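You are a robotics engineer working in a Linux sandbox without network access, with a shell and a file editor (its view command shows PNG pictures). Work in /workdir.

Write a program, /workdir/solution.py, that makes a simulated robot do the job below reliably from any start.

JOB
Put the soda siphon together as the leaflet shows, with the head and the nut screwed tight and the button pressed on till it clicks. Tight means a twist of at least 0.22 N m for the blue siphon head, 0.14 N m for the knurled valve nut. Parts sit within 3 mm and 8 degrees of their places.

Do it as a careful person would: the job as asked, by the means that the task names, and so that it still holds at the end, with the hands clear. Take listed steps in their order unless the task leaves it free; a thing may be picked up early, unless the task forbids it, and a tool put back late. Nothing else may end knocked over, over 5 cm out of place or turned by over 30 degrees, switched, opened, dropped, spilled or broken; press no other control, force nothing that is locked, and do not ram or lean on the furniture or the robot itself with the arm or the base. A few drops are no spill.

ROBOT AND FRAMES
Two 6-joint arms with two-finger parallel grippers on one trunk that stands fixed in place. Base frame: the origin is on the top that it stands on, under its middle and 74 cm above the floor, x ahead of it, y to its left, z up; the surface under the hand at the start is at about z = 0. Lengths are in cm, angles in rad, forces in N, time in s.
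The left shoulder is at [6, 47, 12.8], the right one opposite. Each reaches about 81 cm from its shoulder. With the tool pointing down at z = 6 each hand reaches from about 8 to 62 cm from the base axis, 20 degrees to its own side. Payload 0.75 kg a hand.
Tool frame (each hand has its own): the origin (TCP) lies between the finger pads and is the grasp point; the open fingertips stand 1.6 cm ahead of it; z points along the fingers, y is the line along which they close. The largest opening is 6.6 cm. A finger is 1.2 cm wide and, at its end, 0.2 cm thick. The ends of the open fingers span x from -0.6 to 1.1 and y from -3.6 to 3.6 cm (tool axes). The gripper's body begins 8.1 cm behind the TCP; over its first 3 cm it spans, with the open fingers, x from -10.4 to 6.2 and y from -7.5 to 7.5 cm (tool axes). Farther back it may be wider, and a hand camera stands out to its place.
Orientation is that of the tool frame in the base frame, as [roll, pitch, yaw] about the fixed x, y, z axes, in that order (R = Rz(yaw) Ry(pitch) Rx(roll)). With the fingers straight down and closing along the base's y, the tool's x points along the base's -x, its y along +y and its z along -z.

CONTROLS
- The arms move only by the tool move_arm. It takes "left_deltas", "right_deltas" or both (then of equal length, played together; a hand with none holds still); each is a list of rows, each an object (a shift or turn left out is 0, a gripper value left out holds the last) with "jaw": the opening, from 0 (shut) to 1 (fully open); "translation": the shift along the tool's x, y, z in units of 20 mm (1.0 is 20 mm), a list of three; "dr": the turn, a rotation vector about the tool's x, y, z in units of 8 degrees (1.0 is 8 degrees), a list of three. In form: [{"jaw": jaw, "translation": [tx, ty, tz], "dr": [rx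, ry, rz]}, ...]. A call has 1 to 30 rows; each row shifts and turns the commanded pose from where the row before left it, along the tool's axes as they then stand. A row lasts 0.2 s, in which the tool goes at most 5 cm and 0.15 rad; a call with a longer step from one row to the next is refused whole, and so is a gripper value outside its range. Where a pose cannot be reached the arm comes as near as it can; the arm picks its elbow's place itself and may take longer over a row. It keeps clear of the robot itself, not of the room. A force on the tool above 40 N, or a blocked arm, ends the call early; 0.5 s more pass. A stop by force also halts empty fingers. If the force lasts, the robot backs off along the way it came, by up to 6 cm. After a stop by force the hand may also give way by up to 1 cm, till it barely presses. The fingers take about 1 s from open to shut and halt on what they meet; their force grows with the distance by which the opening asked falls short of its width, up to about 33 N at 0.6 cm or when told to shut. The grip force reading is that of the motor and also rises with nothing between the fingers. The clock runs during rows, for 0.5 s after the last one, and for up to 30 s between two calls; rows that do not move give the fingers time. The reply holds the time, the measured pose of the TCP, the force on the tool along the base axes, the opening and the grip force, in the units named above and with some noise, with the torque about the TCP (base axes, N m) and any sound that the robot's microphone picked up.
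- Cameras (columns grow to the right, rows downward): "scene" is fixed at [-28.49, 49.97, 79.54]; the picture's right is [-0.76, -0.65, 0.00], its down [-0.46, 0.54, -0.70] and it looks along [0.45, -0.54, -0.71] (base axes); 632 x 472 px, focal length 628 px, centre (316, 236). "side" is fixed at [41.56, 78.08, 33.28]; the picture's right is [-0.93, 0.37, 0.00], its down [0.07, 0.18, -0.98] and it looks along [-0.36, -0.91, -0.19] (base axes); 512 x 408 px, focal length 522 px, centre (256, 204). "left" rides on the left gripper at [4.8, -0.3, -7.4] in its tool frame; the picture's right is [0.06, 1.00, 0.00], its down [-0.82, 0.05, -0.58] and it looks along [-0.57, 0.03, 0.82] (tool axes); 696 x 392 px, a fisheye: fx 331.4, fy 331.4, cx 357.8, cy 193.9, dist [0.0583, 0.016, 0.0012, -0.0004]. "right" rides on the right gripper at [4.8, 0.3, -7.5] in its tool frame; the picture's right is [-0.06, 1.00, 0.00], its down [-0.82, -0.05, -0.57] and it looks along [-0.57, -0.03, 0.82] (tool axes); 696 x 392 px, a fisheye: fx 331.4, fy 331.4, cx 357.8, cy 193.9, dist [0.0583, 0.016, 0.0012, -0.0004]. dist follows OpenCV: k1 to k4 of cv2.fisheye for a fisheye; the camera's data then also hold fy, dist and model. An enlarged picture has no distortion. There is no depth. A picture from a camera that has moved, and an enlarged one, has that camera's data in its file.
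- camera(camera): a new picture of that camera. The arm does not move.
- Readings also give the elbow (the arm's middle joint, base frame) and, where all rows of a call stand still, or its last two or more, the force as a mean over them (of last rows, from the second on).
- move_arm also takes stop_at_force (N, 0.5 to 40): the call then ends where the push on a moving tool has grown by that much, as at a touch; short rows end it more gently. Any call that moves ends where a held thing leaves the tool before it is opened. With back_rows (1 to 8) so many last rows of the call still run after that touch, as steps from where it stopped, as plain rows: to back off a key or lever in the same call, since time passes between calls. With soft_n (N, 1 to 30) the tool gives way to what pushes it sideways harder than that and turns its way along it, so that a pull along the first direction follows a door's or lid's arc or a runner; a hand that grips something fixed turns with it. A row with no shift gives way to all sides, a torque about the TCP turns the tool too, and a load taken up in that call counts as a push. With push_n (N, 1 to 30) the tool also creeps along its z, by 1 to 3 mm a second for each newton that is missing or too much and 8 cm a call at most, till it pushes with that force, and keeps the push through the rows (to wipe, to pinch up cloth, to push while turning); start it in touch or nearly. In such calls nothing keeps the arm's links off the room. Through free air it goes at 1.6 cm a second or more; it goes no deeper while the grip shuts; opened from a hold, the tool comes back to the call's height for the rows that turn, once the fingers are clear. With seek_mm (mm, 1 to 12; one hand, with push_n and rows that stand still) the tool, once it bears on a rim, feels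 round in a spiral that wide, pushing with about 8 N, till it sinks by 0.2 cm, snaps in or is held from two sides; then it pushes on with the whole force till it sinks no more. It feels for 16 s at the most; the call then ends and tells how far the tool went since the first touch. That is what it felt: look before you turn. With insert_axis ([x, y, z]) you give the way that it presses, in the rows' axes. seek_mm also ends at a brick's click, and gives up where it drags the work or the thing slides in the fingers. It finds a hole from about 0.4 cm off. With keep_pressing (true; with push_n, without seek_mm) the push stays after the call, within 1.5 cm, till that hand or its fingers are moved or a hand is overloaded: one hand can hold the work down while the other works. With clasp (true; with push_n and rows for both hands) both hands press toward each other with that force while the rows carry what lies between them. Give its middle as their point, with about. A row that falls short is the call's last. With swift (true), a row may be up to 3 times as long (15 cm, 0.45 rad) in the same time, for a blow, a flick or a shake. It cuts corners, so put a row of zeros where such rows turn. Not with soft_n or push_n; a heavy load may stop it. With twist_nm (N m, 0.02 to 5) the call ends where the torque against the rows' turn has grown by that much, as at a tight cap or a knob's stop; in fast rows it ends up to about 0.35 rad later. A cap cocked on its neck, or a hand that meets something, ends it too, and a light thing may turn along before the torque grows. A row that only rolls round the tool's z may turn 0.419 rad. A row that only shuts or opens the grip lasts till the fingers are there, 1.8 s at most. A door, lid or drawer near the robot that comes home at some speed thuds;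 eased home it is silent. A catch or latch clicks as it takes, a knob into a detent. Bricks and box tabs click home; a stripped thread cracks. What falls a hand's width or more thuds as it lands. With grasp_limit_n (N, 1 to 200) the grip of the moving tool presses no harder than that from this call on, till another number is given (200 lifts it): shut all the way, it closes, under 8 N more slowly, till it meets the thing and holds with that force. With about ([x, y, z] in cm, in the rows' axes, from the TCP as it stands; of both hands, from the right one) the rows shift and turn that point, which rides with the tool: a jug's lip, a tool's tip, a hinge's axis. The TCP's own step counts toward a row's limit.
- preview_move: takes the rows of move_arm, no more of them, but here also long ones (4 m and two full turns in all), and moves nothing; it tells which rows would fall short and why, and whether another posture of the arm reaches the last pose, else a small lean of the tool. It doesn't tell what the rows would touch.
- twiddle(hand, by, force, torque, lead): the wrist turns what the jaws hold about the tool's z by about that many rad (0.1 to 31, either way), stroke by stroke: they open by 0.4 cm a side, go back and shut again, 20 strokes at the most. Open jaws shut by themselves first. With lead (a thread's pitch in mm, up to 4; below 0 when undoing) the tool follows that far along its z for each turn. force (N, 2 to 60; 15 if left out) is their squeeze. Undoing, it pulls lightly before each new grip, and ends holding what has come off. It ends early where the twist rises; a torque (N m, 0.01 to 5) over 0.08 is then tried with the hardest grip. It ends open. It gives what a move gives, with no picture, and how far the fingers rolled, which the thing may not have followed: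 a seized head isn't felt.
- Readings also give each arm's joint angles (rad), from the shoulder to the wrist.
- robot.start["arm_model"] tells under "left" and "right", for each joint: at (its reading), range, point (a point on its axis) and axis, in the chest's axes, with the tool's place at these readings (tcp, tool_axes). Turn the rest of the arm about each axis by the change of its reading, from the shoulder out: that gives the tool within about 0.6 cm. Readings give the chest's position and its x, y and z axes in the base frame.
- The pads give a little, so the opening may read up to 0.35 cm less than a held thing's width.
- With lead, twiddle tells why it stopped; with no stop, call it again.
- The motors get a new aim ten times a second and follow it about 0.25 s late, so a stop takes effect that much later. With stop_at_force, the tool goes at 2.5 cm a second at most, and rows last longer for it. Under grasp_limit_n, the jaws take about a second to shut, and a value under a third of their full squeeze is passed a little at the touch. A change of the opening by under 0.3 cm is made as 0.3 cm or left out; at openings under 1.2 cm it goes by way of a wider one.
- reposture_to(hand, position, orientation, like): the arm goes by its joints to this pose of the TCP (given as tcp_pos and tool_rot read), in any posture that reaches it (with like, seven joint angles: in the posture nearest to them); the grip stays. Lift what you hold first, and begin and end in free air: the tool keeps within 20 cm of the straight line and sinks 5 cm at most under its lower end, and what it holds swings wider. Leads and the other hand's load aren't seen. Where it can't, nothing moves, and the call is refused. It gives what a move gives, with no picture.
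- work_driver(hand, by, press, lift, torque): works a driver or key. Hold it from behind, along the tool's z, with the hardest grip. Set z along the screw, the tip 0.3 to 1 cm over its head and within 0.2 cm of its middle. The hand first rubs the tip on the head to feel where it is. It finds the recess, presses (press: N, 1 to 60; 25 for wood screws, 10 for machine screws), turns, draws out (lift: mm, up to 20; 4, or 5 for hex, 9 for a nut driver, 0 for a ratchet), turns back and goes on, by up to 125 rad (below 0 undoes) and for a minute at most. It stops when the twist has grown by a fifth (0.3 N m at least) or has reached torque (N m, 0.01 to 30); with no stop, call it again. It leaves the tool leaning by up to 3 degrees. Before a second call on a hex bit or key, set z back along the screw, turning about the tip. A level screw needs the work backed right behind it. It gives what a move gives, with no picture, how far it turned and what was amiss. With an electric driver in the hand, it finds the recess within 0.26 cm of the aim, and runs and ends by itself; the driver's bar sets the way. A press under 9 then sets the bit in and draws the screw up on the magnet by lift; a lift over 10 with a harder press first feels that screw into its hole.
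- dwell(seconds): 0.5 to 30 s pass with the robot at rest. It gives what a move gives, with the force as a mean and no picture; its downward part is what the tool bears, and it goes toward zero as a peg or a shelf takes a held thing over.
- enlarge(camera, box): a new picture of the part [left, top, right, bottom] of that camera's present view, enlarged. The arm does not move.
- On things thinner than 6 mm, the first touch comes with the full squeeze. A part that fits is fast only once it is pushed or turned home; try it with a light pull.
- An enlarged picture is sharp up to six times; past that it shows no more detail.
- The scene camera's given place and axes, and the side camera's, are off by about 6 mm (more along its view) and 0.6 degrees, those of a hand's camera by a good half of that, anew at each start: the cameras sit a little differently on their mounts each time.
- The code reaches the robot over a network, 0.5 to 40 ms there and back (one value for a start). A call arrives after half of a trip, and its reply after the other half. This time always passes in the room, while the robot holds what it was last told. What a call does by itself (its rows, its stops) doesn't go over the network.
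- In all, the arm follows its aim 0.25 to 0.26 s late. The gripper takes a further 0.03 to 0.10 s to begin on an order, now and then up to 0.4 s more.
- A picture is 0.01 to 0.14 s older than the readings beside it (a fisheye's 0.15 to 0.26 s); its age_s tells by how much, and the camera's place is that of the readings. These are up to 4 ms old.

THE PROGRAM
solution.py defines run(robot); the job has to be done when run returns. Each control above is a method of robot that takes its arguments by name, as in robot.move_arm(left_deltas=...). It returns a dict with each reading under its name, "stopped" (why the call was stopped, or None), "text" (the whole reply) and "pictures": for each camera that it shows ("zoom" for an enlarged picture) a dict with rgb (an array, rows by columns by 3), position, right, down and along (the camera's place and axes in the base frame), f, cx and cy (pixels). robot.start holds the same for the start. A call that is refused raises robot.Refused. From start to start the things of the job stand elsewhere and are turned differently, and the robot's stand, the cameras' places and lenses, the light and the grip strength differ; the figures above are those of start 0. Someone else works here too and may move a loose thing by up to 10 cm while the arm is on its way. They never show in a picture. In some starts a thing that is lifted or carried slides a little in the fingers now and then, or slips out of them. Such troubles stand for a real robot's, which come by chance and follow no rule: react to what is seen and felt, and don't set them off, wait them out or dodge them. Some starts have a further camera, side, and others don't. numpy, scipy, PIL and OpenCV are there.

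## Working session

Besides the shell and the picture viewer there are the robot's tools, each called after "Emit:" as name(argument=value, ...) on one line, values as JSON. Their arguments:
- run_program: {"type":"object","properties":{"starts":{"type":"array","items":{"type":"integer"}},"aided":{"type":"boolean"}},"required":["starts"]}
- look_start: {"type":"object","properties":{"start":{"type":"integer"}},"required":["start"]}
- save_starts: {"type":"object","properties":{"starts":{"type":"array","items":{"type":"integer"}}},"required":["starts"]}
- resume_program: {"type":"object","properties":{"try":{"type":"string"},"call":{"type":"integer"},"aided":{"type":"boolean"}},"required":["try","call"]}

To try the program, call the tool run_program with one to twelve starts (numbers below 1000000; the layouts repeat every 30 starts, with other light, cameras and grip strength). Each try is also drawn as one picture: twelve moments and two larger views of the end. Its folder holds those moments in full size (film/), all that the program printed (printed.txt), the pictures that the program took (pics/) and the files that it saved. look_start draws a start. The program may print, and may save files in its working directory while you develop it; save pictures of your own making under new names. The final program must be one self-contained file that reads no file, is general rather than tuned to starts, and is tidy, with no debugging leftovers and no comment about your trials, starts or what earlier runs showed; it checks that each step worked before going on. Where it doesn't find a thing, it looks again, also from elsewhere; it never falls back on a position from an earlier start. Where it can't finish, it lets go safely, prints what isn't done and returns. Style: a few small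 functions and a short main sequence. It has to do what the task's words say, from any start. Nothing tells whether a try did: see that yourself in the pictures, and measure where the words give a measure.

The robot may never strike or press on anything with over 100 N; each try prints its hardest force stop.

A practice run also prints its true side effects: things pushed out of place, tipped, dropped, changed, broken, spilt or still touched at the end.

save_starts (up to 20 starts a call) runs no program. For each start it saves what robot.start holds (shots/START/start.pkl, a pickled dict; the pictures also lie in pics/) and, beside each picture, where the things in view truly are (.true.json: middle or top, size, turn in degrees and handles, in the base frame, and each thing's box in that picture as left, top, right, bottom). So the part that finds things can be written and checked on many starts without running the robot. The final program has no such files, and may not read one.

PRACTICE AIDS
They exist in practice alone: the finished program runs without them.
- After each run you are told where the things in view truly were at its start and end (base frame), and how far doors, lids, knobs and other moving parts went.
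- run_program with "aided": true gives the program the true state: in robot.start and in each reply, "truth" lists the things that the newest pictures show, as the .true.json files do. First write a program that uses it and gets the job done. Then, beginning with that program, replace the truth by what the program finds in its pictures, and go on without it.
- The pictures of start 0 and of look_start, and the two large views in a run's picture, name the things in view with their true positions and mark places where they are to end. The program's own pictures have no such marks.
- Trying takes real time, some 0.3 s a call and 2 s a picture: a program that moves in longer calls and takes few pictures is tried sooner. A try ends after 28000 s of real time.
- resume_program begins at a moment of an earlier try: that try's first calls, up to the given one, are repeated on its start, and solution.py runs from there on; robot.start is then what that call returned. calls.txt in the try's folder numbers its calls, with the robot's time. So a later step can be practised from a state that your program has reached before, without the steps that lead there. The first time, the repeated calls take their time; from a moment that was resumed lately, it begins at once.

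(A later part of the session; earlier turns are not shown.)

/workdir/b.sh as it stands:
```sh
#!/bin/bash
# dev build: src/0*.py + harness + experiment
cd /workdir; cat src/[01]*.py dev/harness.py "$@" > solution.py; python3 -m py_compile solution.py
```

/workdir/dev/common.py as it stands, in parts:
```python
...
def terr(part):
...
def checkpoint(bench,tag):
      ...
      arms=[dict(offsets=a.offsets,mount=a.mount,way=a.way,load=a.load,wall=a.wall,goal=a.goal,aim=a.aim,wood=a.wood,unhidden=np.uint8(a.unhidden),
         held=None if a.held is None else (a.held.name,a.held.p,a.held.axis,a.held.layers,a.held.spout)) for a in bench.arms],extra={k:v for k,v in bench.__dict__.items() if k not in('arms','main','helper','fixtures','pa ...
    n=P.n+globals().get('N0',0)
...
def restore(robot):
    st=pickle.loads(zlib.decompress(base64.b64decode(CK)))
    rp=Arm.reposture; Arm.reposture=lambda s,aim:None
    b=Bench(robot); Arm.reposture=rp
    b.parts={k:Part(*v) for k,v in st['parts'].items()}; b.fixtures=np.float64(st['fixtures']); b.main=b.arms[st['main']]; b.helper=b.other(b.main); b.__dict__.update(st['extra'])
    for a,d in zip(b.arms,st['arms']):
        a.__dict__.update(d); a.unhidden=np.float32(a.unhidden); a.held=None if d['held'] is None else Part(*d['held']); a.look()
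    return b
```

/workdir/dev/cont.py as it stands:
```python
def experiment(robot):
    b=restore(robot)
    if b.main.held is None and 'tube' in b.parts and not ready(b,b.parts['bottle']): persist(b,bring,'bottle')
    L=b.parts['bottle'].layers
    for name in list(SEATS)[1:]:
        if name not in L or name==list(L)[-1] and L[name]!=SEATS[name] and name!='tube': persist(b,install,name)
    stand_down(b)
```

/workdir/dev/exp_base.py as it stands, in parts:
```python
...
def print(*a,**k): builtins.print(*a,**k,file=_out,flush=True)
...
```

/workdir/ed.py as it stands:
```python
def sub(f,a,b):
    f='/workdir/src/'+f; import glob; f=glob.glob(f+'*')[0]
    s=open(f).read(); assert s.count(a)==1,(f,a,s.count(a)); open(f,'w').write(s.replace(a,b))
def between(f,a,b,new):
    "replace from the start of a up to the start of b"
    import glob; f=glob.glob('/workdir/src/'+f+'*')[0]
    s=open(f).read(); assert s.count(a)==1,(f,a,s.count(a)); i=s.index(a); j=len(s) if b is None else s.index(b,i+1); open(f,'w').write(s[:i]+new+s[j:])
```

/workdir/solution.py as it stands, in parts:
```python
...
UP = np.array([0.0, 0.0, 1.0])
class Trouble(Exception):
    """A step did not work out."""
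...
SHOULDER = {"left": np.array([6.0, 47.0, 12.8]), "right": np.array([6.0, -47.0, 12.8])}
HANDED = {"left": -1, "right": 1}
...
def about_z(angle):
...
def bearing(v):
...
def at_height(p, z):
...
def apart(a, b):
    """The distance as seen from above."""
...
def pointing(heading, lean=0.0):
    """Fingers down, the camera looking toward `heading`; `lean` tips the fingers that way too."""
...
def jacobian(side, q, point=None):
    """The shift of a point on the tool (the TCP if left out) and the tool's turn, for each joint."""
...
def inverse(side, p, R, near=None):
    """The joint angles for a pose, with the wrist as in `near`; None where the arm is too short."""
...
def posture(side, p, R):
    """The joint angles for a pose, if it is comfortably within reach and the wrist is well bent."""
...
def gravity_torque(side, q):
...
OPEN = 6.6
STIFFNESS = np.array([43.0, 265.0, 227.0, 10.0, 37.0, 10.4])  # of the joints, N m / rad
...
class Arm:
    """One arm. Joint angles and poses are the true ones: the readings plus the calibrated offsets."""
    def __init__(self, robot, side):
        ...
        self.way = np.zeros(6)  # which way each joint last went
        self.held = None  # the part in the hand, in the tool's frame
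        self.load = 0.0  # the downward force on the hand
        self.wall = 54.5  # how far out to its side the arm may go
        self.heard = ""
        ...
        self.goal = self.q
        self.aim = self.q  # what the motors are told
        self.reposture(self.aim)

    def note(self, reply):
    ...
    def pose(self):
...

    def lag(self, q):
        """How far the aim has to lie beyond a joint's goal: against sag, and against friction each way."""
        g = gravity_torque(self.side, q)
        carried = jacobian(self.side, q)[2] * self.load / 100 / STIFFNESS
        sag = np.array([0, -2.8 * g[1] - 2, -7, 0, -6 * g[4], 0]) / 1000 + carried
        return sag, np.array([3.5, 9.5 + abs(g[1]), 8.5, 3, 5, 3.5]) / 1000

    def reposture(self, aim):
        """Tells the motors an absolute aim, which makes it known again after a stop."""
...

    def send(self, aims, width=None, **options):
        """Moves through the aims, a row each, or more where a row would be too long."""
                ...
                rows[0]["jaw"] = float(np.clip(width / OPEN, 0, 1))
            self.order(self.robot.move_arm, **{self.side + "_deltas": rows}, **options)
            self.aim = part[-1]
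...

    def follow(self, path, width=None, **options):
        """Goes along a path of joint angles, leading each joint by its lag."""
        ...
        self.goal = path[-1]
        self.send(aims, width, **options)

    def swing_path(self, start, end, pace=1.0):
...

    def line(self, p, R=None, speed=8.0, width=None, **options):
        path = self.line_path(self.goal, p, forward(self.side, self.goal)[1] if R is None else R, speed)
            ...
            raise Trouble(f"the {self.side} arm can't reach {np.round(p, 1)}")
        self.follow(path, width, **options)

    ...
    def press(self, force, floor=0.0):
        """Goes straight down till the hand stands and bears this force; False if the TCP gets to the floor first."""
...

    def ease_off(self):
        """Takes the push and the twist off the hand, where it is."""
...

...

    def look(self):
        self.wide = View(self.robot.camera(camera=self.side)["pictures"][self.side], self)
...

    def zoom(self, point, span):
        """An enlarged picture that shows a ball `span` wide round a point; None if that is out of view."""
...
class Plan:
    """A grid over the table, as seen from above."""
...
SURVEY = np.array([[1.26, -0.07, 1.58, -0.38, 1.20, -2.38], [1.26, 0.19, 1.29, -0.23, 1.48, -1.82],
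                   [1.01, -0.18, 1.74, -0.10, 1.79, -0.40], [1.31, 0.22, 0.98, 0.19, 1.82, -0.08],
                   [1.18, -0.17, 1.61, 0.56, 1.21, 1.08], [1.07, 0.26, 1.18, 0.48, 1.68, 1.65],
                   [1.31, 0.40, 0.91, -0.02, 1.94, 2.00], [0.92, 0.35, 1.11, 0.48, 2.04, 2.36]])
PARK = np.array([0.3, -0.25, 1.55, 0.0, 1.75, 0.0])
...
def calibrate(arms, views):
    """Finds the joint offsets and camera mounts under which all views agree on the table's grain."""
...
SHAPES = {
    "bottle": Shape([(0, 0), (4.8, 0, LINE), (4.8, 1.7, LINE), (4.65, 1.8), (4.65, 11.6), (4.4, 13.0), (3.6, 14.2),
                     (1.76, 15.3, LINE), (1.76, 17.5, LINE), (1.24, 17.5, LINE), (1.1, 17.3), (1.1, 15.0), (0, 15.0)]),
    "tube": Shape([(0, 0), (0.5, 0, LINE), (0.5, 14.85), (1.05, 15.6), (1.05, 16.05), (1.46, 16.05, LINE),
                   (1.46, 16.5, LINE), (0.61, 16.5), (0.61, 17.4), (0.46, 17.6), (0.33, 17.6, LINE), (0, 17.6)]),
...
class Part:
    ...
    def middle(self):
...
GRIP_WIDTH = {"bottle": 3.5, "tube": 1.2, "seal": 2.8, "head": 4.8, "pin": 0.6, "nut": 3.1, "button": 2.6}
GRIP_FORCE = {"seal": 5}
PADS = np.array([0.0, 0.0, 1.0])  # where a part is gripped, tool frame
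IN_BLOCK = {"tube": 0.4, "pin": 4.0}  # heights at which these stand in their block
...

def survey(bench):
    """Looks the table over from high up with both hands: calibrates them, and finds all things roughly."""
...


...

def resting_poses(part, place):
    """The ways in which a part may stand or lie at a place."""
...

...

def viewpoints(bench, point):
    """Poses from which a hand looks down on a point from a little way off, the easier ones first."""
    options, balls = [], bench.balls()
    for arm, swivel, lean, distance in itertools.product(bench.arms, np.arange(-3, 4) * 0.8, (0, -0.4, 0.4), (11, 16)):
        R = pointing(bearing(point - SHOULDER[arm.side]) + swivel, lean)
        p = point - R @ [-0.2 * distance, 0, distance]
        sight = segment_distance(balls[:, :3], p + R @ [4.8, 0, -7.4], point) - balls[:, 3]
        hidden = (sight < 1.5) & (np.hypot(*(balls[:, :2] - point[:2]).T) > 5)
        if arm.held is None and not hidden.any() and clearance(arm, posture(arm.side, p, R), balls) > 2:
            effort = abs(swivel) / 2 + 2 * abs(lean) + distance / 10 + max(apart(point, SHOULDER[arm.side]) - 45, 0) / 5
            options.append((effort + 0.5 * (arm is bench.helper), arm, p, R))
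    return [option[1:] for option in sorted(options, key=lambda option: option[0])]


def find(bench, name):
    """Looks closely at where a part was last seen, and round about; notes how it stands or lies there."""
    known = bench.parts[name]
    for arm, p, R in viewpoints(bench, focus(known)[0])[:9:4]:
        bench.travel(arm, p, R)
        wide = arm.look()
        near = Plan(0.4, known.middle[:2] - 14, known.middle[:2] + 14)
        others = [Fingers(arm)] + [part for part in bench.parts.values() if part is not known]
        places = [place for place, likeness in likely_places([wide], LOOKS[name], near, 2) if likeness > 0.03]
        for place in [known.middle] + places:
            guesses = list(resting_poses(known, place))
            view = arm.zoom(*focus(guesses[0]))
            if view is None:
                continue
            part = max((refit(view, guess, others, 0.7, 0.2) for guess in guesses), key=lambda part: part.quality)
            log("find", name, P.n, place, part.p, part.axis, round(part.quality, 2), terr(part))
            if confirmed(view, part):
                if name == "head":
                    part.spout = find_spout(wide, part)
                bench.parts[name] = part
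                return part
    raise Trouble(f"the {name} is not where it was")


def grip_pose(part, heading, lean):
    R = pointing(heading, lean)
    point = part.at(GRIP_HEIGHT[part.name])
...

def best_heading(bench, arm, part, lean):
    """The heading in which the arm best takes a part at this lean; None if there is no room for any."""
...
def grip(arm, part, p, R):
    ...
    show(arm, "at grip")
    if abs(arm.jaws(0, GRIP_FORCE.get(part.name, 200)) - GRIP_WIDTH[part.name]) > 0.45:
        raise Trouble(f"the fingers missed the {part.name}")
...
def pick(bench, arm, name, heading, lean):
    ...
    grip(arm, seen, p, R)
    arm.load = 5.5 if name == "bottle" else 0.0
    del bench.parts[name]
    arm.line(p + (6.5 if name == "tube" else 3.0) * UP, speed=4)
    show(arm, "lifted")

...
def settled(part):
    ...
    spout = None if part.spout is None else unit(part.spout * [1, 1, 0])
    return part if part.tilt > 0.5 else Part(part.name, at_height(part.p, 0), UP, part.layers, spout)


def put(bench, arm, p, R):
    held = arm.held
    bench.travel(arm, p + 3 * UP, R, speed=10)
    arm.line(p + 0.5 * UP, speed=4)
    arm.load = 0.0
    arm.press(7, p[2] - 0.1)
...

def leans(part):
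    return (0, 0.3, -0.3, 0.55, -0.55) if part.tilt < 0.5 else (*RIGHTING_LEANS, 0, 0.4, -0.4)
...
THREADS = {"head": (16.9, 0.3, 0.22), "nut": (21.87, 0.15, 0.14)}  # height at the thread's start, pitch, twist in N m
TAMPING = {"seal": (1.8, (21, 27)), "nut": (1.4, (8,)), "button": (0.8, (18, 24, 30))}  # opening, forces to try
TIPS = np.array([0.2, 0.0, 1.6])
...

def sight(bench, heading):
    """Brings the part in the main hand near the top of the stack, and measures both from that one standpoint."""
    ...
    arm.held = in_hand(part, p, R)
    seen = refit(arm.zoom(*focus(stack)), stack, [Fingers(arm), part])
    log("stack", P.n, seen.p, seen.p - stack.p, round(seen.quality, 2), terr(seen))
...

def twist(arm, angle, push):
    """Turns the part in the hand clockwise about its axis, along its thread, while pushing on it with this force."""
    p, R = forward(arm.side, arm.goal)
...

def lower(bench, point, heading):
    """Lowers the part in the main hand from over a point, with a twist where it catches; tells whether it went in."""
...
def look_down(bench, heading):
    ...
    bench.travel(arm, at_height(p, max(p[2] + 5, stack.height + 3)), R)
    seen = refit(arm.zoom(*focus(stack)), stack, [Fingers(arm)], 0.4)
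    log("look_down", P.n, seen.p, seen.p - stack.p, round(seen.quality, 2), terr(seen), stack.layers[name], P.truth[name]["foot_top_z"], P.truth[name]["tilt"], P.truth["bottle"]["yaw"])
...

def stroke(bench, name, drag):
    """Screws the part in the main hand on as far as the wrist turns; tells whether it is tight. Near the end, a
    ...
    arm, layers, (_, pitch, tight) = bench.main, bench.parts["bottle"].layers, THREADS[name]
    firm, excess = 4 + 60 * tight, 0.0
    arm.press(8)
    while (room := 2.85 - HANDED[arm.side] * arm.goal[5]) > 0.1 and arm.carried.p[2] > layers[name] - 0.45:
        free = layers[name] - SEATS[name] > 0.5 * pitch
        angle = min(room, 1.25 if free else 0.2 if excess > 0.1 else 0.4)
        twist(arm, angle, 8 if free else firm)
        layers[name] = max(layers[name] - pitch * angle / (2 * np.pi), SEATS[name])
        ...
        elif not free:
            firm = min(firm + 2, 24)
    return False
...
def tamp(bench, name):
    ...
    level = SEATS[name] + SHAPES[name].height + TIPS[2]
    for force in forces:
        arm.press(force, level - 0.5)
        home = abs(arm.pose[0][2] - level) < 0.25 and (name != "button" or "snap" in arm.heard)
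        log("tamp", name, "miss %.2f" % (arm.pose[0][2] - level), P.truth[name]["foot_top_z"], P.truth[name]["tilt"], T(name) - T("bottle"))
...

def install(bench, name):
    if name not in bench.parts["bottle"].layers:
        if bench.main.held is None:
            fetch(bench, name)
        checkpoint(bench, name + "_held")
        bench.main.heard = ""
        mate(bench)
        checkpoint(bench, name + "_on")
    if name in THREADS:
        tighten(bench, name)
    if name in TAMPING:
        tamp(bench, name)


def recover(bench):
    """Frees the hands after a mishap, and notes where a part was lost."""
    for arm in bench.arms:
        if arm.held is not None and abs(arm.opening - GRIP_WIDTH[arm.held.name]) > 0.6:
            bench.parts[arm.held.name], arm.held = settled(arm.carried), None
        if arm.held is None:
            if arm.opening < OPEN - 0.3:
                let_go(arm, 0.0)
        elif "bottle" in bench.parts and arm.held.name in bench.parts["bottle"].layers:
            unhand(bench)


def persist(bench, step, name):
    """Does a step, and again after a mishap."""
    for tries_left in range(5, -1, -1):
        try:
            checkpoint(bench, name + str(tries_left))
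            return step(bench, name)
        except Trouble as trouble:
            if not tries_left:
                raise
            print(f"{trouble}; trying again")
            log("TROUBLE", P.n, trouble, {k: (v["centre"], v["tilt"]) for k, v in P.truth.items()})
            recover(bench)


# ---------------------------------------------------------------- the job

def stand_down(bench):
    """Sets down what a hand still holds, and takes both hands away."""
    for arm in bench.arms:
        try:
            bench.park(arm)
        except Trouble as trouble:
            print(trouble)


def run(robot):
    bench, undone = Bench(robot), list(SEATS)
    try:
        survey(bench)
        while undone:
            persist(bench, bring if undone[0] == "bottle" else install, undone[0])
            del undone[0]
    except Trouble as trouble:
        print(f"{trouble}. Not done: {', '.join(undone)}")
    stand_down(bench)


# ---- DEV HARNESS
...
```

```bash
cd /workdir; cp -r src src_v1
python3 - <<'E'
from ed import *
# --- arm
sub('02','''        self.aim = self.q  # what the motors are told
        self.reposture(self.aim)
''','''        self.aim = self.q  # what the motors are told
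''')
sub('02','''        self.held = None  # the part in the hand, in the tool's frame
''','''        self.held = None  # the part in the hand, in the tool's frame
        self.source = None  # where that part was taken from, and how the tool was turned there
''')
sub('02','''    def lag(self, q):
        """How far the aim has to lie beyond a joint's goal: against sag, and against friction each way."""
        g = gravity_torque(self.side, q)
        carried = jacobian(self.side, q)[2] * self.load / 100 / STIFFNESS
''','''    def lag(self, q, push=0.0):
        """How far the aim has to lie beyond a joint's goal: against sag or for a push, and against friction each way."""
        g = gravity_torque(self.side, q)
        carried = jacobian(self.side, q)[2] * (self.load - push) / 100 / STIFFNESS
''')
between('02','    def ease_off(self)','    def look(self)','''    def bear_down(self, force, path):
        """Pushes down with a force all along a path. Only the elbow is led against its friction, so that the hand
        does not pull sideways."""
        self.goal, self.way = path[-1], np.eye(6)[2]
        lags = [self.lag(q, force) for q in path]
        self.send([q + sag + self.way * friction for q, (sag, friction) in zip(path, lags)])

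    def shove(self, force):
        """Pushes on what the hand bears on with this force, till it sinks no more."""
        for _ in range(5):
            z = self.pose[0][2]
            self.bear_down(force, [self.q] * 2)
            log(f"[{P.n}] shove {force} p {self.pose[0]} F {self.reply[self.side + '_force']}")
            if self.pose[0][2] > z - 0.08:
                break

    def ease_off(self):
        """Takes the push and the twist off the hand, where it is."""
        self.load, self.goal = 0.0, self.q
        self.send([self.goal + self.lag(self.goal)[0]])

    def jaws(self, width):
        """Opens or shuts the fingers to a width, waits for them, and returns the opening."""
        self.send([self.aim] * 4, width)
        return self.opening

''')
sub('02','''    def send(self, aims, width=None, **options):''','''    def send(self, aims, width=None):''')
sub('02','''**{self.side + "_deltas": rows}, **options)''','''**{self.side + "_deltas": rows})''')
sub('02','''    def follow(self, path, width=None, **options):''','''    def follow(self, path, width=None):''')
sub('02','''        self.send(aims, width, **options)''','''        self.send(aims, width)''')
sub('02','''speed=8.0, width=None, **options):''','''speed=8.0, width=None):''')
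sub('02','''        self.follow(path, width, **options)''','''        self.follow(path, width)''')
# --- handling
sub('08','''GRIP_FORCE = {"seal": 5}
''','''SHUT_TO = {"seal": 2.6}  # a light grip that keeps it round
''')
sub('08','''arm.jaws(0, GRIP_FORCE.get(part.name, 200))''','''arm.jaws(SHUT_TO.get(part.name, 0.0))''')
between('08','def survey(bench)','def resting_poses','''def overview(bench):
    """Pictures of the table from high up, by both hands."""
    views = []
    for arm in bench.arms:
        for q in SURVEY:
            arm.follow(arm.swing_path(arm.goal, q))
            arm.send([arm.aim])
            views.append(arm.look())
        arm.follow(arm.swing_path(arm.goal, PARK))
    return views


def survey(bench):
    """Calibrates both arms, finds all things roughly, and makes the arm nearer to the dip tube the main one."""
    for arm in bench.arms:
        arm.reposture(arm.aim)
        arm.follow(arm.swing_path(arm.goal, PARK))
    views = overview(bench)
    for arm in bench.arms:
        learn_colours(arm, [view for view in views if view.arm is arm])
    calibrate(bench.arms, views)
    for name in LOOKS:
        spot(bench, views, name)
    tube, pin = bench.parts["tube"].p, bench.parts["pin"].p
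    bench.fixtures = np.vstack([MAST, PLINTHS, leaflet_balls(views), balls_along(at_height(tube, 2), at_height(pin, 2), 3.4)])
    bench.main, bench.helper = sorted(bench.arms, key=lambda arm: apart(SHOULDER[arm.side], tube))
    bench.main.wall = np.inf


def spot(bench, views, name):
    """Notes the likeliest place of a part, where none of the others stands."""
    others = [part for part in bench.parts.values() if part.name != name]
    places = [place for place, _ in likely_places(views, LOOKS[name], Plan(0.5, (-10, -42), (46, 42)), 4)
              if all(apart(place, part.p) > part.shape.radius + SHAPES[name].radius for part in others)]
    if not places:
        raise Trouble(f"the {name} is not to be seen")
    layers = bench.parts[name].layers if name in bench.parts else None
    bench.parts[name] = Part(name, at_height(places[0], IN_BLOCK.get(name, 0.0)), layers=layers)


''')
between('08','def viewpoints(','def grip_pose','''def viewpoints(bench, point):
    """Poses from which a hand looks down on a point from a little way off, the easier ones first. A hand with a part
    in it does the looking itself, and keeps that part above the point."""
    options, balls = [], bench.balls()
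    arms = [arm for arm in bench.arms if arm.held is not None] or bench.arms
    for arm, swivel, lean, distance in itertools.product(arms, np.arange(-3, 4) * 0.8, (0, -0.4, 0.4), (11, 16, 22)):
        R = pointing(bearing(point - SHOULDER[arm.side]) + swivel, lean)
        p = point - R @ [-0.2 * distance, 0, distance]
        sight = segment_distance(balls[:, :3], p + R @ [4.8, 0, -7.4], point) - balls[:, 3]
        hidden = (sight < 1.5) & (np.hypot(*(balls[:, :2] - point[:2]).T) > 5)
        low = arm.held is not None and arm.held.moved(R, p).lowest < point[2] + 3
        if not low and not hidden.any() and clearance(arm, posture(arm.side, p, R), balls) > 2:
            effort = abs(swivel) / 2 + 2 * abs(lean) + distance / 10 + max(apart(point, SHOULDER[arm.side]) - 45, 0) / 5
            options.append((effort + 0.5 * (arm is bench.helper), arm, p, R))
    return [option[1:] for option in sorted(options, key=lambda option: option[0])]


def look_for(bench, name):
    """Looks closely at where a part was last seen, and round about; returns it as it stands or lies there, or None."""
    known = bench.parts[name]
    for arm, p, R in viewpoints(bench, focus(known)[0])[:9:4]:
        bench.travel(arm, p, R)
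        wide = arm.look()
        near = Plan(0.4, known.middle[:2] - 14, known.middle[:2] + 14)
        others = [Fingers(arm)] + [part for part in bench.parts.values() if part is not known]
        places = [place for place, likeness in likely_places([wide], LOOKS[name], near, 2) if likeness > 0.03]
        for place in [known.middle] + places:
            guesses = list(resting_poses(known, place))
            view = arm.zoom(*focus(guesses[0]))
            if view is None:
                continue
            part = max((refit(view, guess, others, 0.7, 0.2) for guess in guesses), key=lambda part: part.quality)
            log("find", name, P.n, place, part.p, part.axis, round(part.quality, 2), terr(part))
            if confirmed(view, part):
                if "head" in part.layers:
                    bench.spout = find_spout(wide, part)
                    part.spout = bench.spout if name == "head" else None
                return part
    return None


def find(bench, name):
    """Notes where a part is now. If it is not near its last place, the whole table is looked over for it."""
    part = look_for(bench, name)
    if part is None and all(arm.held is None for arm in bench.arms):
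        for arm in bench.arms:
            bench.park(arm)
        spot(bench, overview(bench), name)
        part = look_for(bench, name)
    if part is None:
        raise Trouble(f"the {name} is not to be found")
    bench.parts[name] = part
    return part


''')
sub('08','''def best_heading(''','''def lift(part):
    """How far a part is raised to get it off the table or out of its block."""
    return (6.5 if part.name == "tube" else 3.0) * UP


def best_heading(''')
sub('08','''    arm.load = 5.5 if name == "bottle" else 0.0
    del bench.parts[name]
    arm.line(p + (6.5 if name == "tube" else 3.0) * UP, speed=4)
''','''    arm.load, arm.source = 5.5 if name == "bottle" else 0.0, (bench.parts.pop(name).moved(np.eye(3), seen.p - part.p), R)
    arm.line(p + lift(part), speed=4)
''')
sub('08','''    return part if part.tilt > 0.5 else Part(part.name, at_height(part.p, 0), UP, part.layers, spout)
''','''    return part if part.tilt > 0.5 else Part(part.name, at_height(part.p, IN_BLOCK.get(part.name, 0.0)), UP, part.layers, spout)
''')
sub('08','''    bench.travel(arm, p + 3 * UP, R, speed=10)
    arm.line(p + 0.5 * UP, speed=4)
''','''    bench.travel(arm, p + lift(held), R, speed=10)
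    arm.line(p + 0.5 * UP, speed=4)
''')
sub('08','''def leans(part):''','''def put_back(bench, arm):
    part, R = arm.source
    put(bench, arm, part.p - R @ arm.held.p, R)


def leans(part):''')
# --- fitting
sub('09','''TAMPING = {"seal": (1.8, (21, 27)), "nut": (1.4, (8,)), "button": (0.8, (18, 24, 30))}  # opening, forces to try''',
 '''TAMPING = {"seal": (1.8, (16, 22, 28)), "head": (1.6, (6,)), "nut": (1.4, (6,)), "button": (0.8, (14, 20, 25, 29))}  # opening, forces to try''')
between('09','''    seen = refit(arm.zoom(*focus(stack)), stack, [Fingers(arm), part])''','def lower(','''    measure_stack(bench, [Fingers(arm), part])


def twist(arm, angle, push):
    """Turns the part in the hand clockwise about its axis, along its thread, while pushing on it with this force."""
    (p, R), path = arm.pose, [arm.q]
    pivot = p + R @ (arm.held.p * [1, 0, 1])
    pitch = THREADS[arm.held.name][1] if arm.held.name in THREADS else 0.0
    for a in np.linspace(0, angle, int(angle / 0.14) + 2)[1:]:
        T = about_z(-a)
        path.append(inverse(arm.side, pivot + T @ (p - pivot) - pitch * a / (2 * np.pi) * UP, T @ R, path[-1]))
    arm.bear_down(push, path[1:])
    log(f"[{P.n}] twist {angle:.2f} {arm.carried.p} j5 {arm.q[5]:.2f} tilt {np.degrees(np.arccos(-arm.pose[1][2, 2])):.1f} push {push} F {arm.reply[arm.side + '_force']} M {arm.torque:.2f} lag {10.4 * HANDED[arm.side] * (arm.goal[5] - arm.q[5]):.2f} o {arm.opening}")


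''')
sub('09','''def sight(bench, heading):''','''def measure_stack(bench, blockers):
    """Notes where the top of the stack is, as the main hand sees it from close by."""
    stack = bench.parts["bottle"]
    seen = refit(bench.main.zoom(*focus(stack)), stack, blockers)
    log("stack", P.n, seen.p, seen.p - stack.p, round(seen.quality, 2), terr(seen), [(k, round(v, 2), P.truth[k]["foot_top_z"][0], P.truth[k]["tilt"]) for k, v in list(stack.layers.items())[-1:]], P.truth["bottle"]["yaw"])
    if seen.quality < 0.35:
        find(bench, "bottle")
        raise Trouble("the bottle has been moved")
    stack.p = at_height(seen.p, 0)


def sight(bench, heading):''')
between('09','''    seen = refit(arm.zoom(*focus(stack)), stack, [Fingers(arm)], 0.4)''','def stroke(','''    measure_stack(bench, [Fingers(arm)])


''')
sub('09','''            twist(arm, angle, push)
    return False''','''            twist(arm, angle, 5)
    return False''')
sub('09','''    firm, excess = 4 + 60 * tight, 0.0
    arm.press(8)
''','''    firm, excess = 3 + 50 * tight, 0.0
''')
sub('09','''8 if free else firm)''','''5 if free else firm)''')
sub('09','''min(firm + 2, 24)''','''min(firm + 1.5, 20)''')
sub('09','''    for force in forces:
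        arm.press(force, level - 0.5)
        home =''','''    touches = arm.press(7, level - 0.5)
    for force in forces:
        if touches:
            arm.shove(force)
        home =''')
between('09','def install(',None,'''def install(bench, name):
    """Brings the bottle within easy reach, and fits a part onto it."""
    if name == "bottle" or bench.main.held is None and not ready(bench, bench.parts["bottle"]):
        bring(bench, "bottle")
    if name not in bench.parts["bottle"].layers:
        if bench.main.held is None:
            fetch(bench, name)
        checkpoint(bench, name + "_held")
        bench.main.heard = ""
        mate(bench)
        checkpoint(bench, name + "_on")
    if name in THREADS:
        tighten(bench, name)
    if name in TAMPING:
        tamp(bench, name)


def free(bench, arm):
    """Empties a hand: notes where a part was lost, leaves one on the stack, or puts it back."""
    stack = bench.parts.get("bottle")
    if arm.held is not None and arm.jaws(0) < 0.25:
        bench.parts[arm.held.name], arm.held = settled(arm.carried), None
    if arm.held is None:
        if arm.opening < OPEN - 0.3:
            let_go(arm, 0.0)
    elif stack is not None and arm.held.name in stack.layers:
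        unhand(bench)
    else:
        put_back(bench, arm)


def recover(bench):
    """Frees the hands after a mishap; a part from the block is kept while it can still be fitted."""
    for arm in bench.arms:
        if arm.held is None or arm.held.name not in IN_BLOCK or arm.opening < 0.25 or not ready(bench, bench.parts["bottle"]):
            free(bench, arm)


def persist(bench, name):
    """Fits a part, and tries again after a mishap; tells whether that worked."""
    for attempt in range(6):
        try:
            if attempt:
                recover(bench)
            checkpoint(bench, name + str(attempt))
            install(bench, name)
            return True
        except Trouble as trouble:
            print(trouble)
            log("TROUBLE", P.n, trouble, {k: (v["centre"], v["tilt"]) for k, v in P.truth.items()})
    return False


''')
between('10','def stand_down',None,'''def stand_down(bench):
    """Sets down what a hand still holds, and takes both hands away."""
    for arm in bench.arms:
        try:
            free(bench, arm)
            bench.park(arm)
        except Trouble as trouble:
            print(trouble)


def run(robot):
    bench, undone = Bench(robot), list(SEATS)
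    try:
        survey(bench)
        while undone and persist(bench, undone[0]):
            del undone[0]
    except Trouble as trouble:
        print(trouble)
    stand_down(bench)
    print("Not done: " + ", ".join(undone) if undone else "The siphon is put together.")
''')
s=open('dev/common.py').read()
s=s.replace("rp=Arm.reposture; Arm.reposture=lambda s,aim:None\n    b=Bench(robot); Arm.reposture=rp","b=Bench(robot)")
s=s.replace("held=None if a.held is None else","source=None if a.source is None else ((a.source[0].name,a.source[0].p,a.source[0].axis,a.source[0].layers,a.source[0].spout),a.source[1]),held=None if a.held is None else")
s=s.replace("a.look()\n","a.source=d.get('source') and (Part(*d['source'][0]),d['source'][1]); a.look()\n")
open('dev/common.py','w').write(s)
open('dev/cont.py','w').write('''def experiment(robot):
    b=restore(robot)
    L=b.parts['bottle'].layers
    for name in SEATS:
        if name not in L or name==list(L)[-1] and (L[name]!=SEATS[name] and name!='tube' or name=='bottle' and b.main.held is None):
            if not persist(b,name): break
    stand_down(b)
''')
E
head -c 30 runs/023_start60/ck_seal5.txt; ./b.sh dev/common.py runs/023_start60/ck_seal5.txt dev/cont.py; python3 -m pyflakes solution.py 2>/dev/null | head
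```

```text
N0=117
CK='eJzt3A+QXed51/Eje+1
```

```bash
cd /workdir; python3 - <<'E'
from ed import *
sub('09','''    """Brings the bottle within easy reach, and fits a part onto it."""
    if name == "bottle" or bench.main.held is None and not ready(bench, bench.parts["bottle"]):
        bring(bench, "bottle")
    if name not in bench.parts["bottle"].layers:
''','''    """Does a step of the leaflet. The first is to stand the bottle within easy reach."""
    if name == "bottle":
        bring(bench, name)
    if name not in bench.parts["bottle"].layers:
''')
sub('09','''            free(bench, arm)


def persist''','''            free(bench, arm)
    stack = bench.parts["bottle"]
    if "head" not in stack.layers and not ready(bench, stack):
        bring(bench, "bottle")


def persist''')
E
./b.sh dev/common.py runs/023_start60/ck_seal5.txt dev/cont.py; cat runs/023_start60/calls.txt | sed -n '1,3p;115,119p' | cut -c1-150
```

```text
1 0.8 s reposture_to
2 1.6 s reposture_to
3 5.5 s move_arm
115 200.3 s move_arm
116 202.3 s move_arm
117 204.0 s move_arm
118 207.4 s move_arm
119 208.1 s reposture_to
```

Emit:
resume_program(try="runs/023_start60", call=117, aided=true)

```text
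start 60: the program ran to its end; ended at 1816 s after 1011 calls; force stops 0; side effects: none; picture: runs/024_start60/film.png
truly, at the start (base frame, cm): steel siphon bottle middle [12.4, 6.1, 8.8], turned -92.0 degrees; dip tube middle [21.0, 32.2, 9.2], turned -90.0 degrees; red neck seal middle [7.1, 22.2, 0.5], turned -30.0 degrees; brass valve pin middle [21.0, 25.8, 6.4], turned -90.0 degrees; blue siphon head middle [19.4, -5.2, 1.6], turned 176.0 degrees; knurled valve nut middle [5.4, -13.4, 0.9], turned 58.0 degrees; red thumb button middle [19.3, -25.5, 0.8], turned 66.0 degrees; leaflet middle [42.5, 9.4, 13.3], turned -88.0 degrees
truly, at the end (base frame, cm): steel siphon bottle middle [13.5, 15.2, 8.8], turned -179.0 degrees; dip tube middle [13.5, 15.2, 10.3], turned 172.0 degrees; red neck seal middle [13.5, 15.2, 18.3], turned 23.0 degrees; brass valve pin middle [13.5, 15.2, 22.5], turned 148.0 degrees; blue siphon head middle [14.4, 13.6, 19.3], turned -59.0 degrees; knurled valve nut middle [13.5, 15.2, 22.3], turned -4.0 degrees; red thumb button middle [13.5, 15.2, 24.7], turned 137.0 degrees; leaflet middle [42.5, 9.4, 13.3], turned -88.0 degrees
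the nut can't be brought to the main arm
the nut can't be brought to the main arm
the nut can't be brought to the main arm
the nut can't be brought to the main arm
the nut can't be brought to the main arm
```

```bash
cd /workdir; grep -v "colour" runs/024_start60/out.txt | grep -v "press" | cut -c1-175 | sed -n '1,22p'; echo ...; grep -v "colour" runs/024_start60/out.txt | sed -n '/CHECKPOINT head_held/,/CHECKPOINT pin0/p' | grep -v "press" | cut -c1-175;  grep -v "colour" runs/024_start60/out.txt | sed -n '/CHECKPOINT nut0/,/CHECKPOINT nut1/p' | grep -v "press" | cut -c1-175 | head -24
```

```text
CHECKPOINT seal0 call 119 t 204.0
find seal 6 [ 7.5  21.5   0.45] [ 7.03 21.71 -0.04] [0. 0. 1.] 0.8 terr [-0.07 -0.49 -0.09] tilt 0
pick seal 9 left -3.41 0 [ 6.9  21.75 -0.11] [-0.13  0.04 -0.06] 0.82 terr [-0.2  -0.45 -0.16] tilt 0
pick seal 12 left -3.41 0 [ 6.93 21.78 -0.11] [-0.1   0.07 -0.06] 0.81 terr [-0.17 -0.42 -0.16] tilt 0
[13] at grip p [ 6.93 21.7   1.59] e [ 0.   -0.09 -0.03] er [-0.2   0.08  0.17] lag [-2  0  2 -5  0 -4] F [-1.0, -2.2, 8.1] M [0.39, 0.05, 0.09] o 6.56 0.1
[14] gripped p [ 6.96 21.78  1.56] e [ 0.03 -0.01 -0.05] er [-0.11 -0.   -0.29] lag [-2  0  0 -3  0  3] F [0.0, 0.2, 11.0] M [0.36, -0.06, -0.01] o 2.78 6.9
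[15] lifted p [ 7.   21.65  4.65] e [ 0.07 -0.13  0.03] er [0.13 0.05 0.17] lag [ -1 -29  -9  -4   1   4] F [-0.9, -0.2, -12.5] M [-0.35, -0.01, 0.0] o 2.7 5.5
CHECKPOINT seal_held call 132 t 224.5
held seal 19 [0.11 0.06 1.82] [ 0.02  0.   -1.  ] was [-0.03 -0.    1.67] [ 0.  0. -1.] 0.64 terr [ 0.3  -0.35 -0.29] tilt 1
stack 20 [15.49 11.91  0.  ] [-0.01  0.21  0.  ] 0.68 terr [ 0.19 -0.29 -0.05] tilt 0 [('tube', np.float64(1.37), 1.5, 0)] -92.0
[24] above p [15.54 11.77 21.44] e [0.01 0.01 0.05] er [-0.06 -0.05  0.04] lag [  3  -4 -17  -2   6   2] F [-2.1, 11.5, -6.3] M [-0.13, 0.07, -0.05] o 2.7 5.1
bears at 18.40 [18.7, 19.6] 1 [ 0.   0.1 10.3]
CHECKPOINT seal_on call 150 t 249.9
stack 36 [15.45 11.93  0.09] [-0.08  0.06  0.09] 0.78 terr [ 0.15 -0.27  0.04] tilt 0 [('seal', np.float64(18.4), 18.7, 1)] -92.0
[41] shove 16 p [15.56 11.74 21.04] F [1.3, -11.0, 20.2]
[42] shove 16 p [15.57 11.78 20.92] F [3.5, -14.5, 21.5]
[43] shove 16 p [15.57 11.75 20.79] F [6.1, -16.4, 24.1]
[44] shove 16 p [15.57 11.76 20.78] F [2.5, -14.5, 23.1]
tamp seal miss 0.28 [18.3, 19.3] 1 [ 0.   0.1 10. ]
[45] shove 22 p [15.55 11.9  20.47] F [2.8, -10.4, 21.4]
[46] shove 22 p [15.54 11.92 20.38] F [3.6, -18.3, 27.7]
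[47] shove 22 p [15.56 11.87 20.36] F [4.1, -19.1, 29.8]
...
CHECKPOINT head_held call 233 t 381.4
held head 120 [-0.09  0.09  2.37] [-0.01 -0.   -1.  ] was [-0.06  0.    2.18] [ 0. -0. -1.] 0.7 terr [-0.9  -1.87  0.  ] tilt 1
stack 121 [15.36 11.99 -0.01] [-0.09  0.05 -0.01] 0.73 terr [ 0.06 -0.21 -0.06] tilt 0 [('seal', 18.0, 17.9, 0)] -92.0
[122] above p [15.41 11.87 21.92] e [-0.02  0.   -0.02] er [-0.08 -0.14 -0.15] lag [  2   0 -18  -1  -1   4] F [-2.9, 14.3, -6.7] M [0.31, 0.19, -0.05] o 4.67 26.5
bears at 17.50 [17.5, 24.2] 1 [ 0.7  1.6 12. ]
[129] twist 0.40 [15.26 12.08 17.22] j5 2.31 tilt 0.3 push 5 F [1.1, -4.5, 2.8] M 0.05 lag 0.09 o 4.67
bears at 16.90 [16.9, 23.5] 0 [ 1.4  1.1 11.4]
[133] twist 1.25 [15.3  11.95 16.82] j5 1.05 tilt 0.1 push 5 F [1.0, -9.3, 11.4] M 0.08 lag 0.04 o 4.67
[134] twist 1.25 [15.37 11.87 16.77] j5 -0.20 tilt 0.3 push 5 F [3.9, -12.2, 15.4] M 0.08 lag 0.07 o 4.67
[135] twist 1.25 [15.21 11.82 16.72] j5 -1.44 tilt 0.2 push 5 F [0.8, -7.3, 9.6] M 0.07 lag 0.10 o 4.67
[136] twist 1.25 [15.01 11.93 16.64] j5 -2.68 tilt 0.3 push 5 F [0.8, -8.3, 11.7] M 0.04 lag 0.11 o 4.67
[137] twist 0.16 [15.   11.96 16.64] j5 -2.83 tilt 0.3 push 5 F [3.8, -15.6, 16.7] M 0.06 lag 0.08 o 4.67
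CHECKPOINT head_on call 257 t 419.0
stack 144 [14.87 12.07  0.04] [-0.13  0.11  0.04] 0.65 terr [-0.03 -0.33 -0.01] tilt 0 [('head', np.float64(16.65), 16.7, 0)] -95.0
[148] at grip p [14.79 12.05 18.86] e [-0.08 -0.02 -0.14] er [ 0.11  0.02 -0.15] lag [  1 -31 -16   2  -1   3] F [-0.2, -1.0, -5.6] M [0.39, -0.02, -0.01] o 6.59 0.1
[149] gripped p [14.77 11.97 18.96] e [-0.1  -0.1  -0.04] er [-0.18  0.06 -0.15] lag [  1 -30 -14   1   0   3] F [0.4, 1.3, -4.5] M [0.0, -0.11, -0.03] o 4.75 27.2
[150] twist 1.25 [14.81 12.05 16.55] j5 1.51 tilt 0.2 push 5 F [2.7, -12.3, 12.4] M 0.04 lag 0.05 o 4.75
[151] twist 1.25 [14.56 12.   16.44] j5 0.27 tilt 0.4 push 5 F [-0.5, -12.3, 13.5] M 0.05 lag 0.10 o 4.75
[152] twist 1.25 [14.56 12.15 16.37] j5 -0.97 tilt 0.4 push 5 F [0.2, -1.3, 5.4] M 0.10 lag 0.11 o 4.75
[153] twist 1.25 [14.53 12.31 16.29] j5 -2.21 tilt 0.3 push 5 F [1.5, -5.5, 10.3] M 0.12 lag 0.05 o 4.75
[154] twist 0.63 [14.58 12.34 16.26] j5 -2.84 tilt 0.2 push 5 F [2.9, -12.8, 14.1] M 0.03 lag 0.06 o 4.75
stack 161 [14.56 12.36 -0.02] [-0.02  0.02 -0.02] 0.65 terr [ 0.06 -0.24 -0.07] tilt 0 [('head', np.float64(16.38), 16.4, 0)] -108.0
[165] at grip p [14.49 12.31 18.78] e [-0.07 -0.04  0.04] er [0.04 0.06 0.06] lag [ -5 -34 -14   1   3  -5] F [-1.2, 0.1, -9.7] M [-0.32, -0.17, -0.03] o 6.59 0.1
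[166] gripped p [14.5  12.37 18.99] e [-0.07  0.01  0.25] er [-0.19  0.12  0.05] lag [ -3 -29 -12   0   0  -3] F [-0.5, 2.4, -3.3] M [-0.35, -0.05, 0.06] o 4.72 26.7
[167] twist 1.25 [14.64 12.44 16.28] j5 -0.19 tilt 0.1 push 5 F [2.2, -10.2, 10.8] M 0.10 lag 0.07 o 4.72
[168] twist 1.25 [14.56 12.43 16.2 ] j5 -1.43 tilt 0.2 push 5 F [1.9, -11.3, 11.6] M 0.07 lag 0.12 o 4.72
[169] twist 1.25 [14.43 12.39 16.13] j5 -2.67 tilt 0.5 push 5 F [1.3, -10.6, 10.9] M 0.03 lag 0.15 o 4.7
[170] twist 0.16 [14.41 12.36 16.12] j5 -2.83 tilt 0.6 push 5 F [2.5, -14.6, 15.2] M 0.08 lag 0.07 o 4.7
stack 177 [14.23 12.56  0.04] [-0.18  0.2   0.04] 0.63 terr [ 0.03 -0.34 -0.01] tilt 0 [('head', np.float64(16.2), 16.2, 0)] -114.0
[178] at grip p [14.15 12.5  18.57] e [-0.08 -0.06  0.02] er [-0.09  0.22  0.21] lag [ 3 -2  3 -1 -5  0] F [2.1, -1.8, 7.0] M [0.35, 0.15, -0.02] o 6.59 0.1
[179] gripped p [14.28 12.44 18.39] e [ 0.04 -0.12 -0.16] er [-0.06  0.04  0.21] lag [ 4 -6  1  2  1  1] F [3.0, -6.1, 10.5] M [0.39, 0.18, 0.05] o 4.7 27.0
[180] twist 1.25 [14.39 12.49 16.13] j5 1.52 tilt 0.3 push 5 F [5.3, -18.0, 14.3] M 0.06 lag 0.09 o 4.7
[181] twist 0.40 [14.35 12.48 16.04] j5 1.13 tilt 0.8 push 14.0 F [3.2, -17.5, 23.9] M 0.06 lag 0.11 o 4.7
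[182] twist 0.40 [14.33 12.45 16.01] j5 0.73 tilt 1.2 push 14.0 F [2.0, -9.8, 20.2] M 0.10 lag 0.10 o 4.67
[183] twist 0.40 [14.31 12.41 15.99] j5 0.34 tilt 1.6 push 14.0 F [1.7, -14.4, 21.7] M 0.09 lag 0.15 o 4.67
[184] twist 0.40 [14.28 12.41 15.96] j5 -0.06 tilt 1.8 push 14.0 F [0.5, -9.7, 18.9] M 0.07 lag 0.11 o 4.67
[185] twist 0.40 [14.23 12.44 15.96] j5 -0.45 tilt 2.0 push 14.0 F [1.1, -12.2, 18.5] M 0.09 lag 0.16 o 4.67
[186] twist 0.40 [14.19 12.5  15.94] j5 -0.85 tilt 2.0 push 14.0 F [0.3, -6.0, 14.8] M 0.07 lag 0.11 o 4.67
[187] twist 0.40 [14.17 12.59 15.91] j5 -1.25 tilt 1.9 push 14.0 F [-1.5, -6.0, 15.2] M 0.08 lag 0.11 o 4.67
[188] twist 0.40 [14.15 12.66 15.89] j5 -1.64 tilt 1.8 push 14.0 F [-0.6, -6.3, 14.3] M 0.09 lag 0.14 o 4.67
[189] twist 0.40 [14.02 12.88 15.87] j5 -2.03 tilt 1.7 push 14.0 F [-1.3, -9.2, 17.8] M 0.14 lag 0.16 o 4.67
[190] twist 0.40 [13.98 13.15 15.79] j5 -2.41 tilt 1.3 push 14.0 F [0.7, -6.3, 17.0] M 0.40 lag 0.31 o 4.67
stack 196 [13.98 13.24  0.  ] [0.   0.09 0.  ] 0.64 terr [ 0.08 -0.26 -0.05] tilt 0 [('head', 16.0, 16.0, 0)] -139.0
[206] shove 6 p [14.15 13.05 24.19] F [2.9, -13.9, 17.9]
tamp head miss -0.01 [16.0, 22.6] 0 [ 1.7 -0.5 10.5]
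CHECKPOINT pin0 call 326 t 546.0
CHECKPOINT nut0 call 361 t 593.2
find nut 249 [  6.   -14.     0.85] [  5.64 -13.62   0.  ] [0. 0. 1.] 0.61 terr [ 0.24 -0.22 -0.05] tilt 0
move nut right (np.float64(1.581690371215958), 0.3) [12.72 -1.69  2.21] [ 1.42 45.8   2.21  1.01  0.3 ]
pick nut 252 right 1.58 0.3 [  5.57 -13.58   0.05] [-0.06  0.04  0.05] 0.56 terr [ 0.17 -0.18  0.  ] tilt 0
pick nut 255 right 1.58 0.3 [  5.53 -13.57   0.05] [-0.11  0.05  0.05] 0.58 terr [ 0.13 -0.17  0.  ] tilt 0
[258] at grip p [  5.58 -13.79   2.26] e [ 0.05  0.07 -0.  ] er [-0.06  0.09  0.03] lag [  9 -30   3  -9  -8  11] F [0.1, 11.2, -3.4] M [-0.36, -0.03, 0.12] o 6.59 0.1
[259] gripped p [  5.45 -13.78   2.23] e [-0.08  0.09 -0.03] er [ 0.23 -0.04  0.42] lag [  4 -29   0  -5   0  11] F [0.5, 12.4, -0.4] M [-0.34, 0.06, 0.01] o 3.08 26.6
[260] lifted p [  5.75 -13.8    5.21] e [ 0.22  0.07 -0.05] er [-0.04 -0.12 -0.5 ] lag [  1 -31 -13   3   4  -4] F [1.3, 1.4, -10.6] M [0.33, 0.07, -0.13] o 3.08 27.0
[265] put p [12.73 -1.7   2.05] e [ 0.01 -0.    0.06] er [ 0.12 -0.08  0.21] lag [ 4 -3  1  3 -5  0] F [2.6, 1.0, 8.8] M [-0.35, 0.07, 0.22] o 3.08 27.3
find nut 272 [12.58 -1.56  0.85] [12.81 -1.49  0.02] [0. 0. 1.] 0.66 terr [ 0.11 -0.19 -0.03] tilt 0
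move nut right (np.float64(2.5972469206331725), 0.3) [12.72 -1.69  2.21] [ 1.42 45.8   2.21  1.01  0.3 ]
pick nut 275 right 2.6 0.3 [12.73 -1.78  0.02] [-0.08 -0.29  0.  ] 0.65 terr [ 0.03 -0.48 -0.03] tilt 0
pick nut 278 right 2.6 0.3 [12.7  -1.77  0.01] [-0.11 -0.28 -0.02] 0.67 terr [-0.   -0.47 -0.04] tilt 0
[282] at grip p [12.98 -2.09  2.03] e [ 0.03 -0.17 -0.19] er [-0.46 -0.04  0.32] lag [  3 -41  -1   2  -1   0] F [3.8, 7.4, -6.0] M [0.25, -0.08, -0.17] o 6.59 0.0
[283] gripped p [12.9  -2.12  2.07] e [-0.05 -0.2  -0.14] er [-0.25 -0.08  0.38] lag [  2 -38  -6   0   4   2] F [5.4, 14.0, -0.2] M [-0.24, 0.21, 0.09] o 3.05 27.2
[284] lifted p [12.91 -1.8   5.25] e [-0.04  0.12  0.04] er [-0.22 -0.24  0.08] lag [  0 -42  -7   4  -1  -4] F [2.6, 8.6, -6.0] M [-0.16, -0.02, 0.05] o 3.05 27.1
[289] put p [12.76 -1.58  2.1 ] e [0.04 0.12 0.13] er [ 0.26 -0.26  0.18] lag [  2  -4 -13   6  -4  -3] F [-4.3, -12.8, 3.3] M [-0.27, 0.08, 0.22] o 3.05 26.8
find nut 296 [12.5  -1.33  0.85] [12.51 -1.15 -0.  ] [0. 0. 1.] 0.61 terr [ 0.11 -0.25 -0.05] tilt 0
move nut right (np.float64(2.369850028974648), 0.3) [12.72 -1.69  2.21] [ 1.42 45.8   2.21  1.01  0.3 ]
pick nut 299 right 2.37 0.3 [12.43 -1.33 -0.02] [-0.08 -0.18 -0.02] 0.65 terr [ 0.03 -0.43 -0.07] tilt 0
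pick nut 302 right 2.37 0.3 [12.39 -1.31  0.01] [-0.12 -0.16  0.01] 0.66 terr [-0.01 -0.41 -0.04] tilt 0
[303] at grip p [12.52 -1.55  2.19] e [-0.08 -0.03 -0.03] er [-0.02 -0.06  0.26] lag [ 2 -5  0  4 -5 -1] F [-0.4, -2.0, 4.9] M [-0.34, 0.11, 0.17] o 6.56 0.0
[304] gripped p [12.43 -1.5   2.17] e [-0.17  0.02 -0.05] er [ 0.13 -0.04  0.41] lag [ 0 -5  0  1 -2  2] F [0.9, -0.2, 6.6] M [-0.18, 0.07, 0.14] o 3.08 26.9
[305] lifted p [12.66 -1.45  5.01] e [ 0.06  0.07 -0.21] er [-0.07 -0.26 -0.22] lag [ -5 -42 -15   2  10  -3] F [-0.7, 1.4, -9.3] M [0.3, -0.09, -0.15] o 3.08 27.0
```

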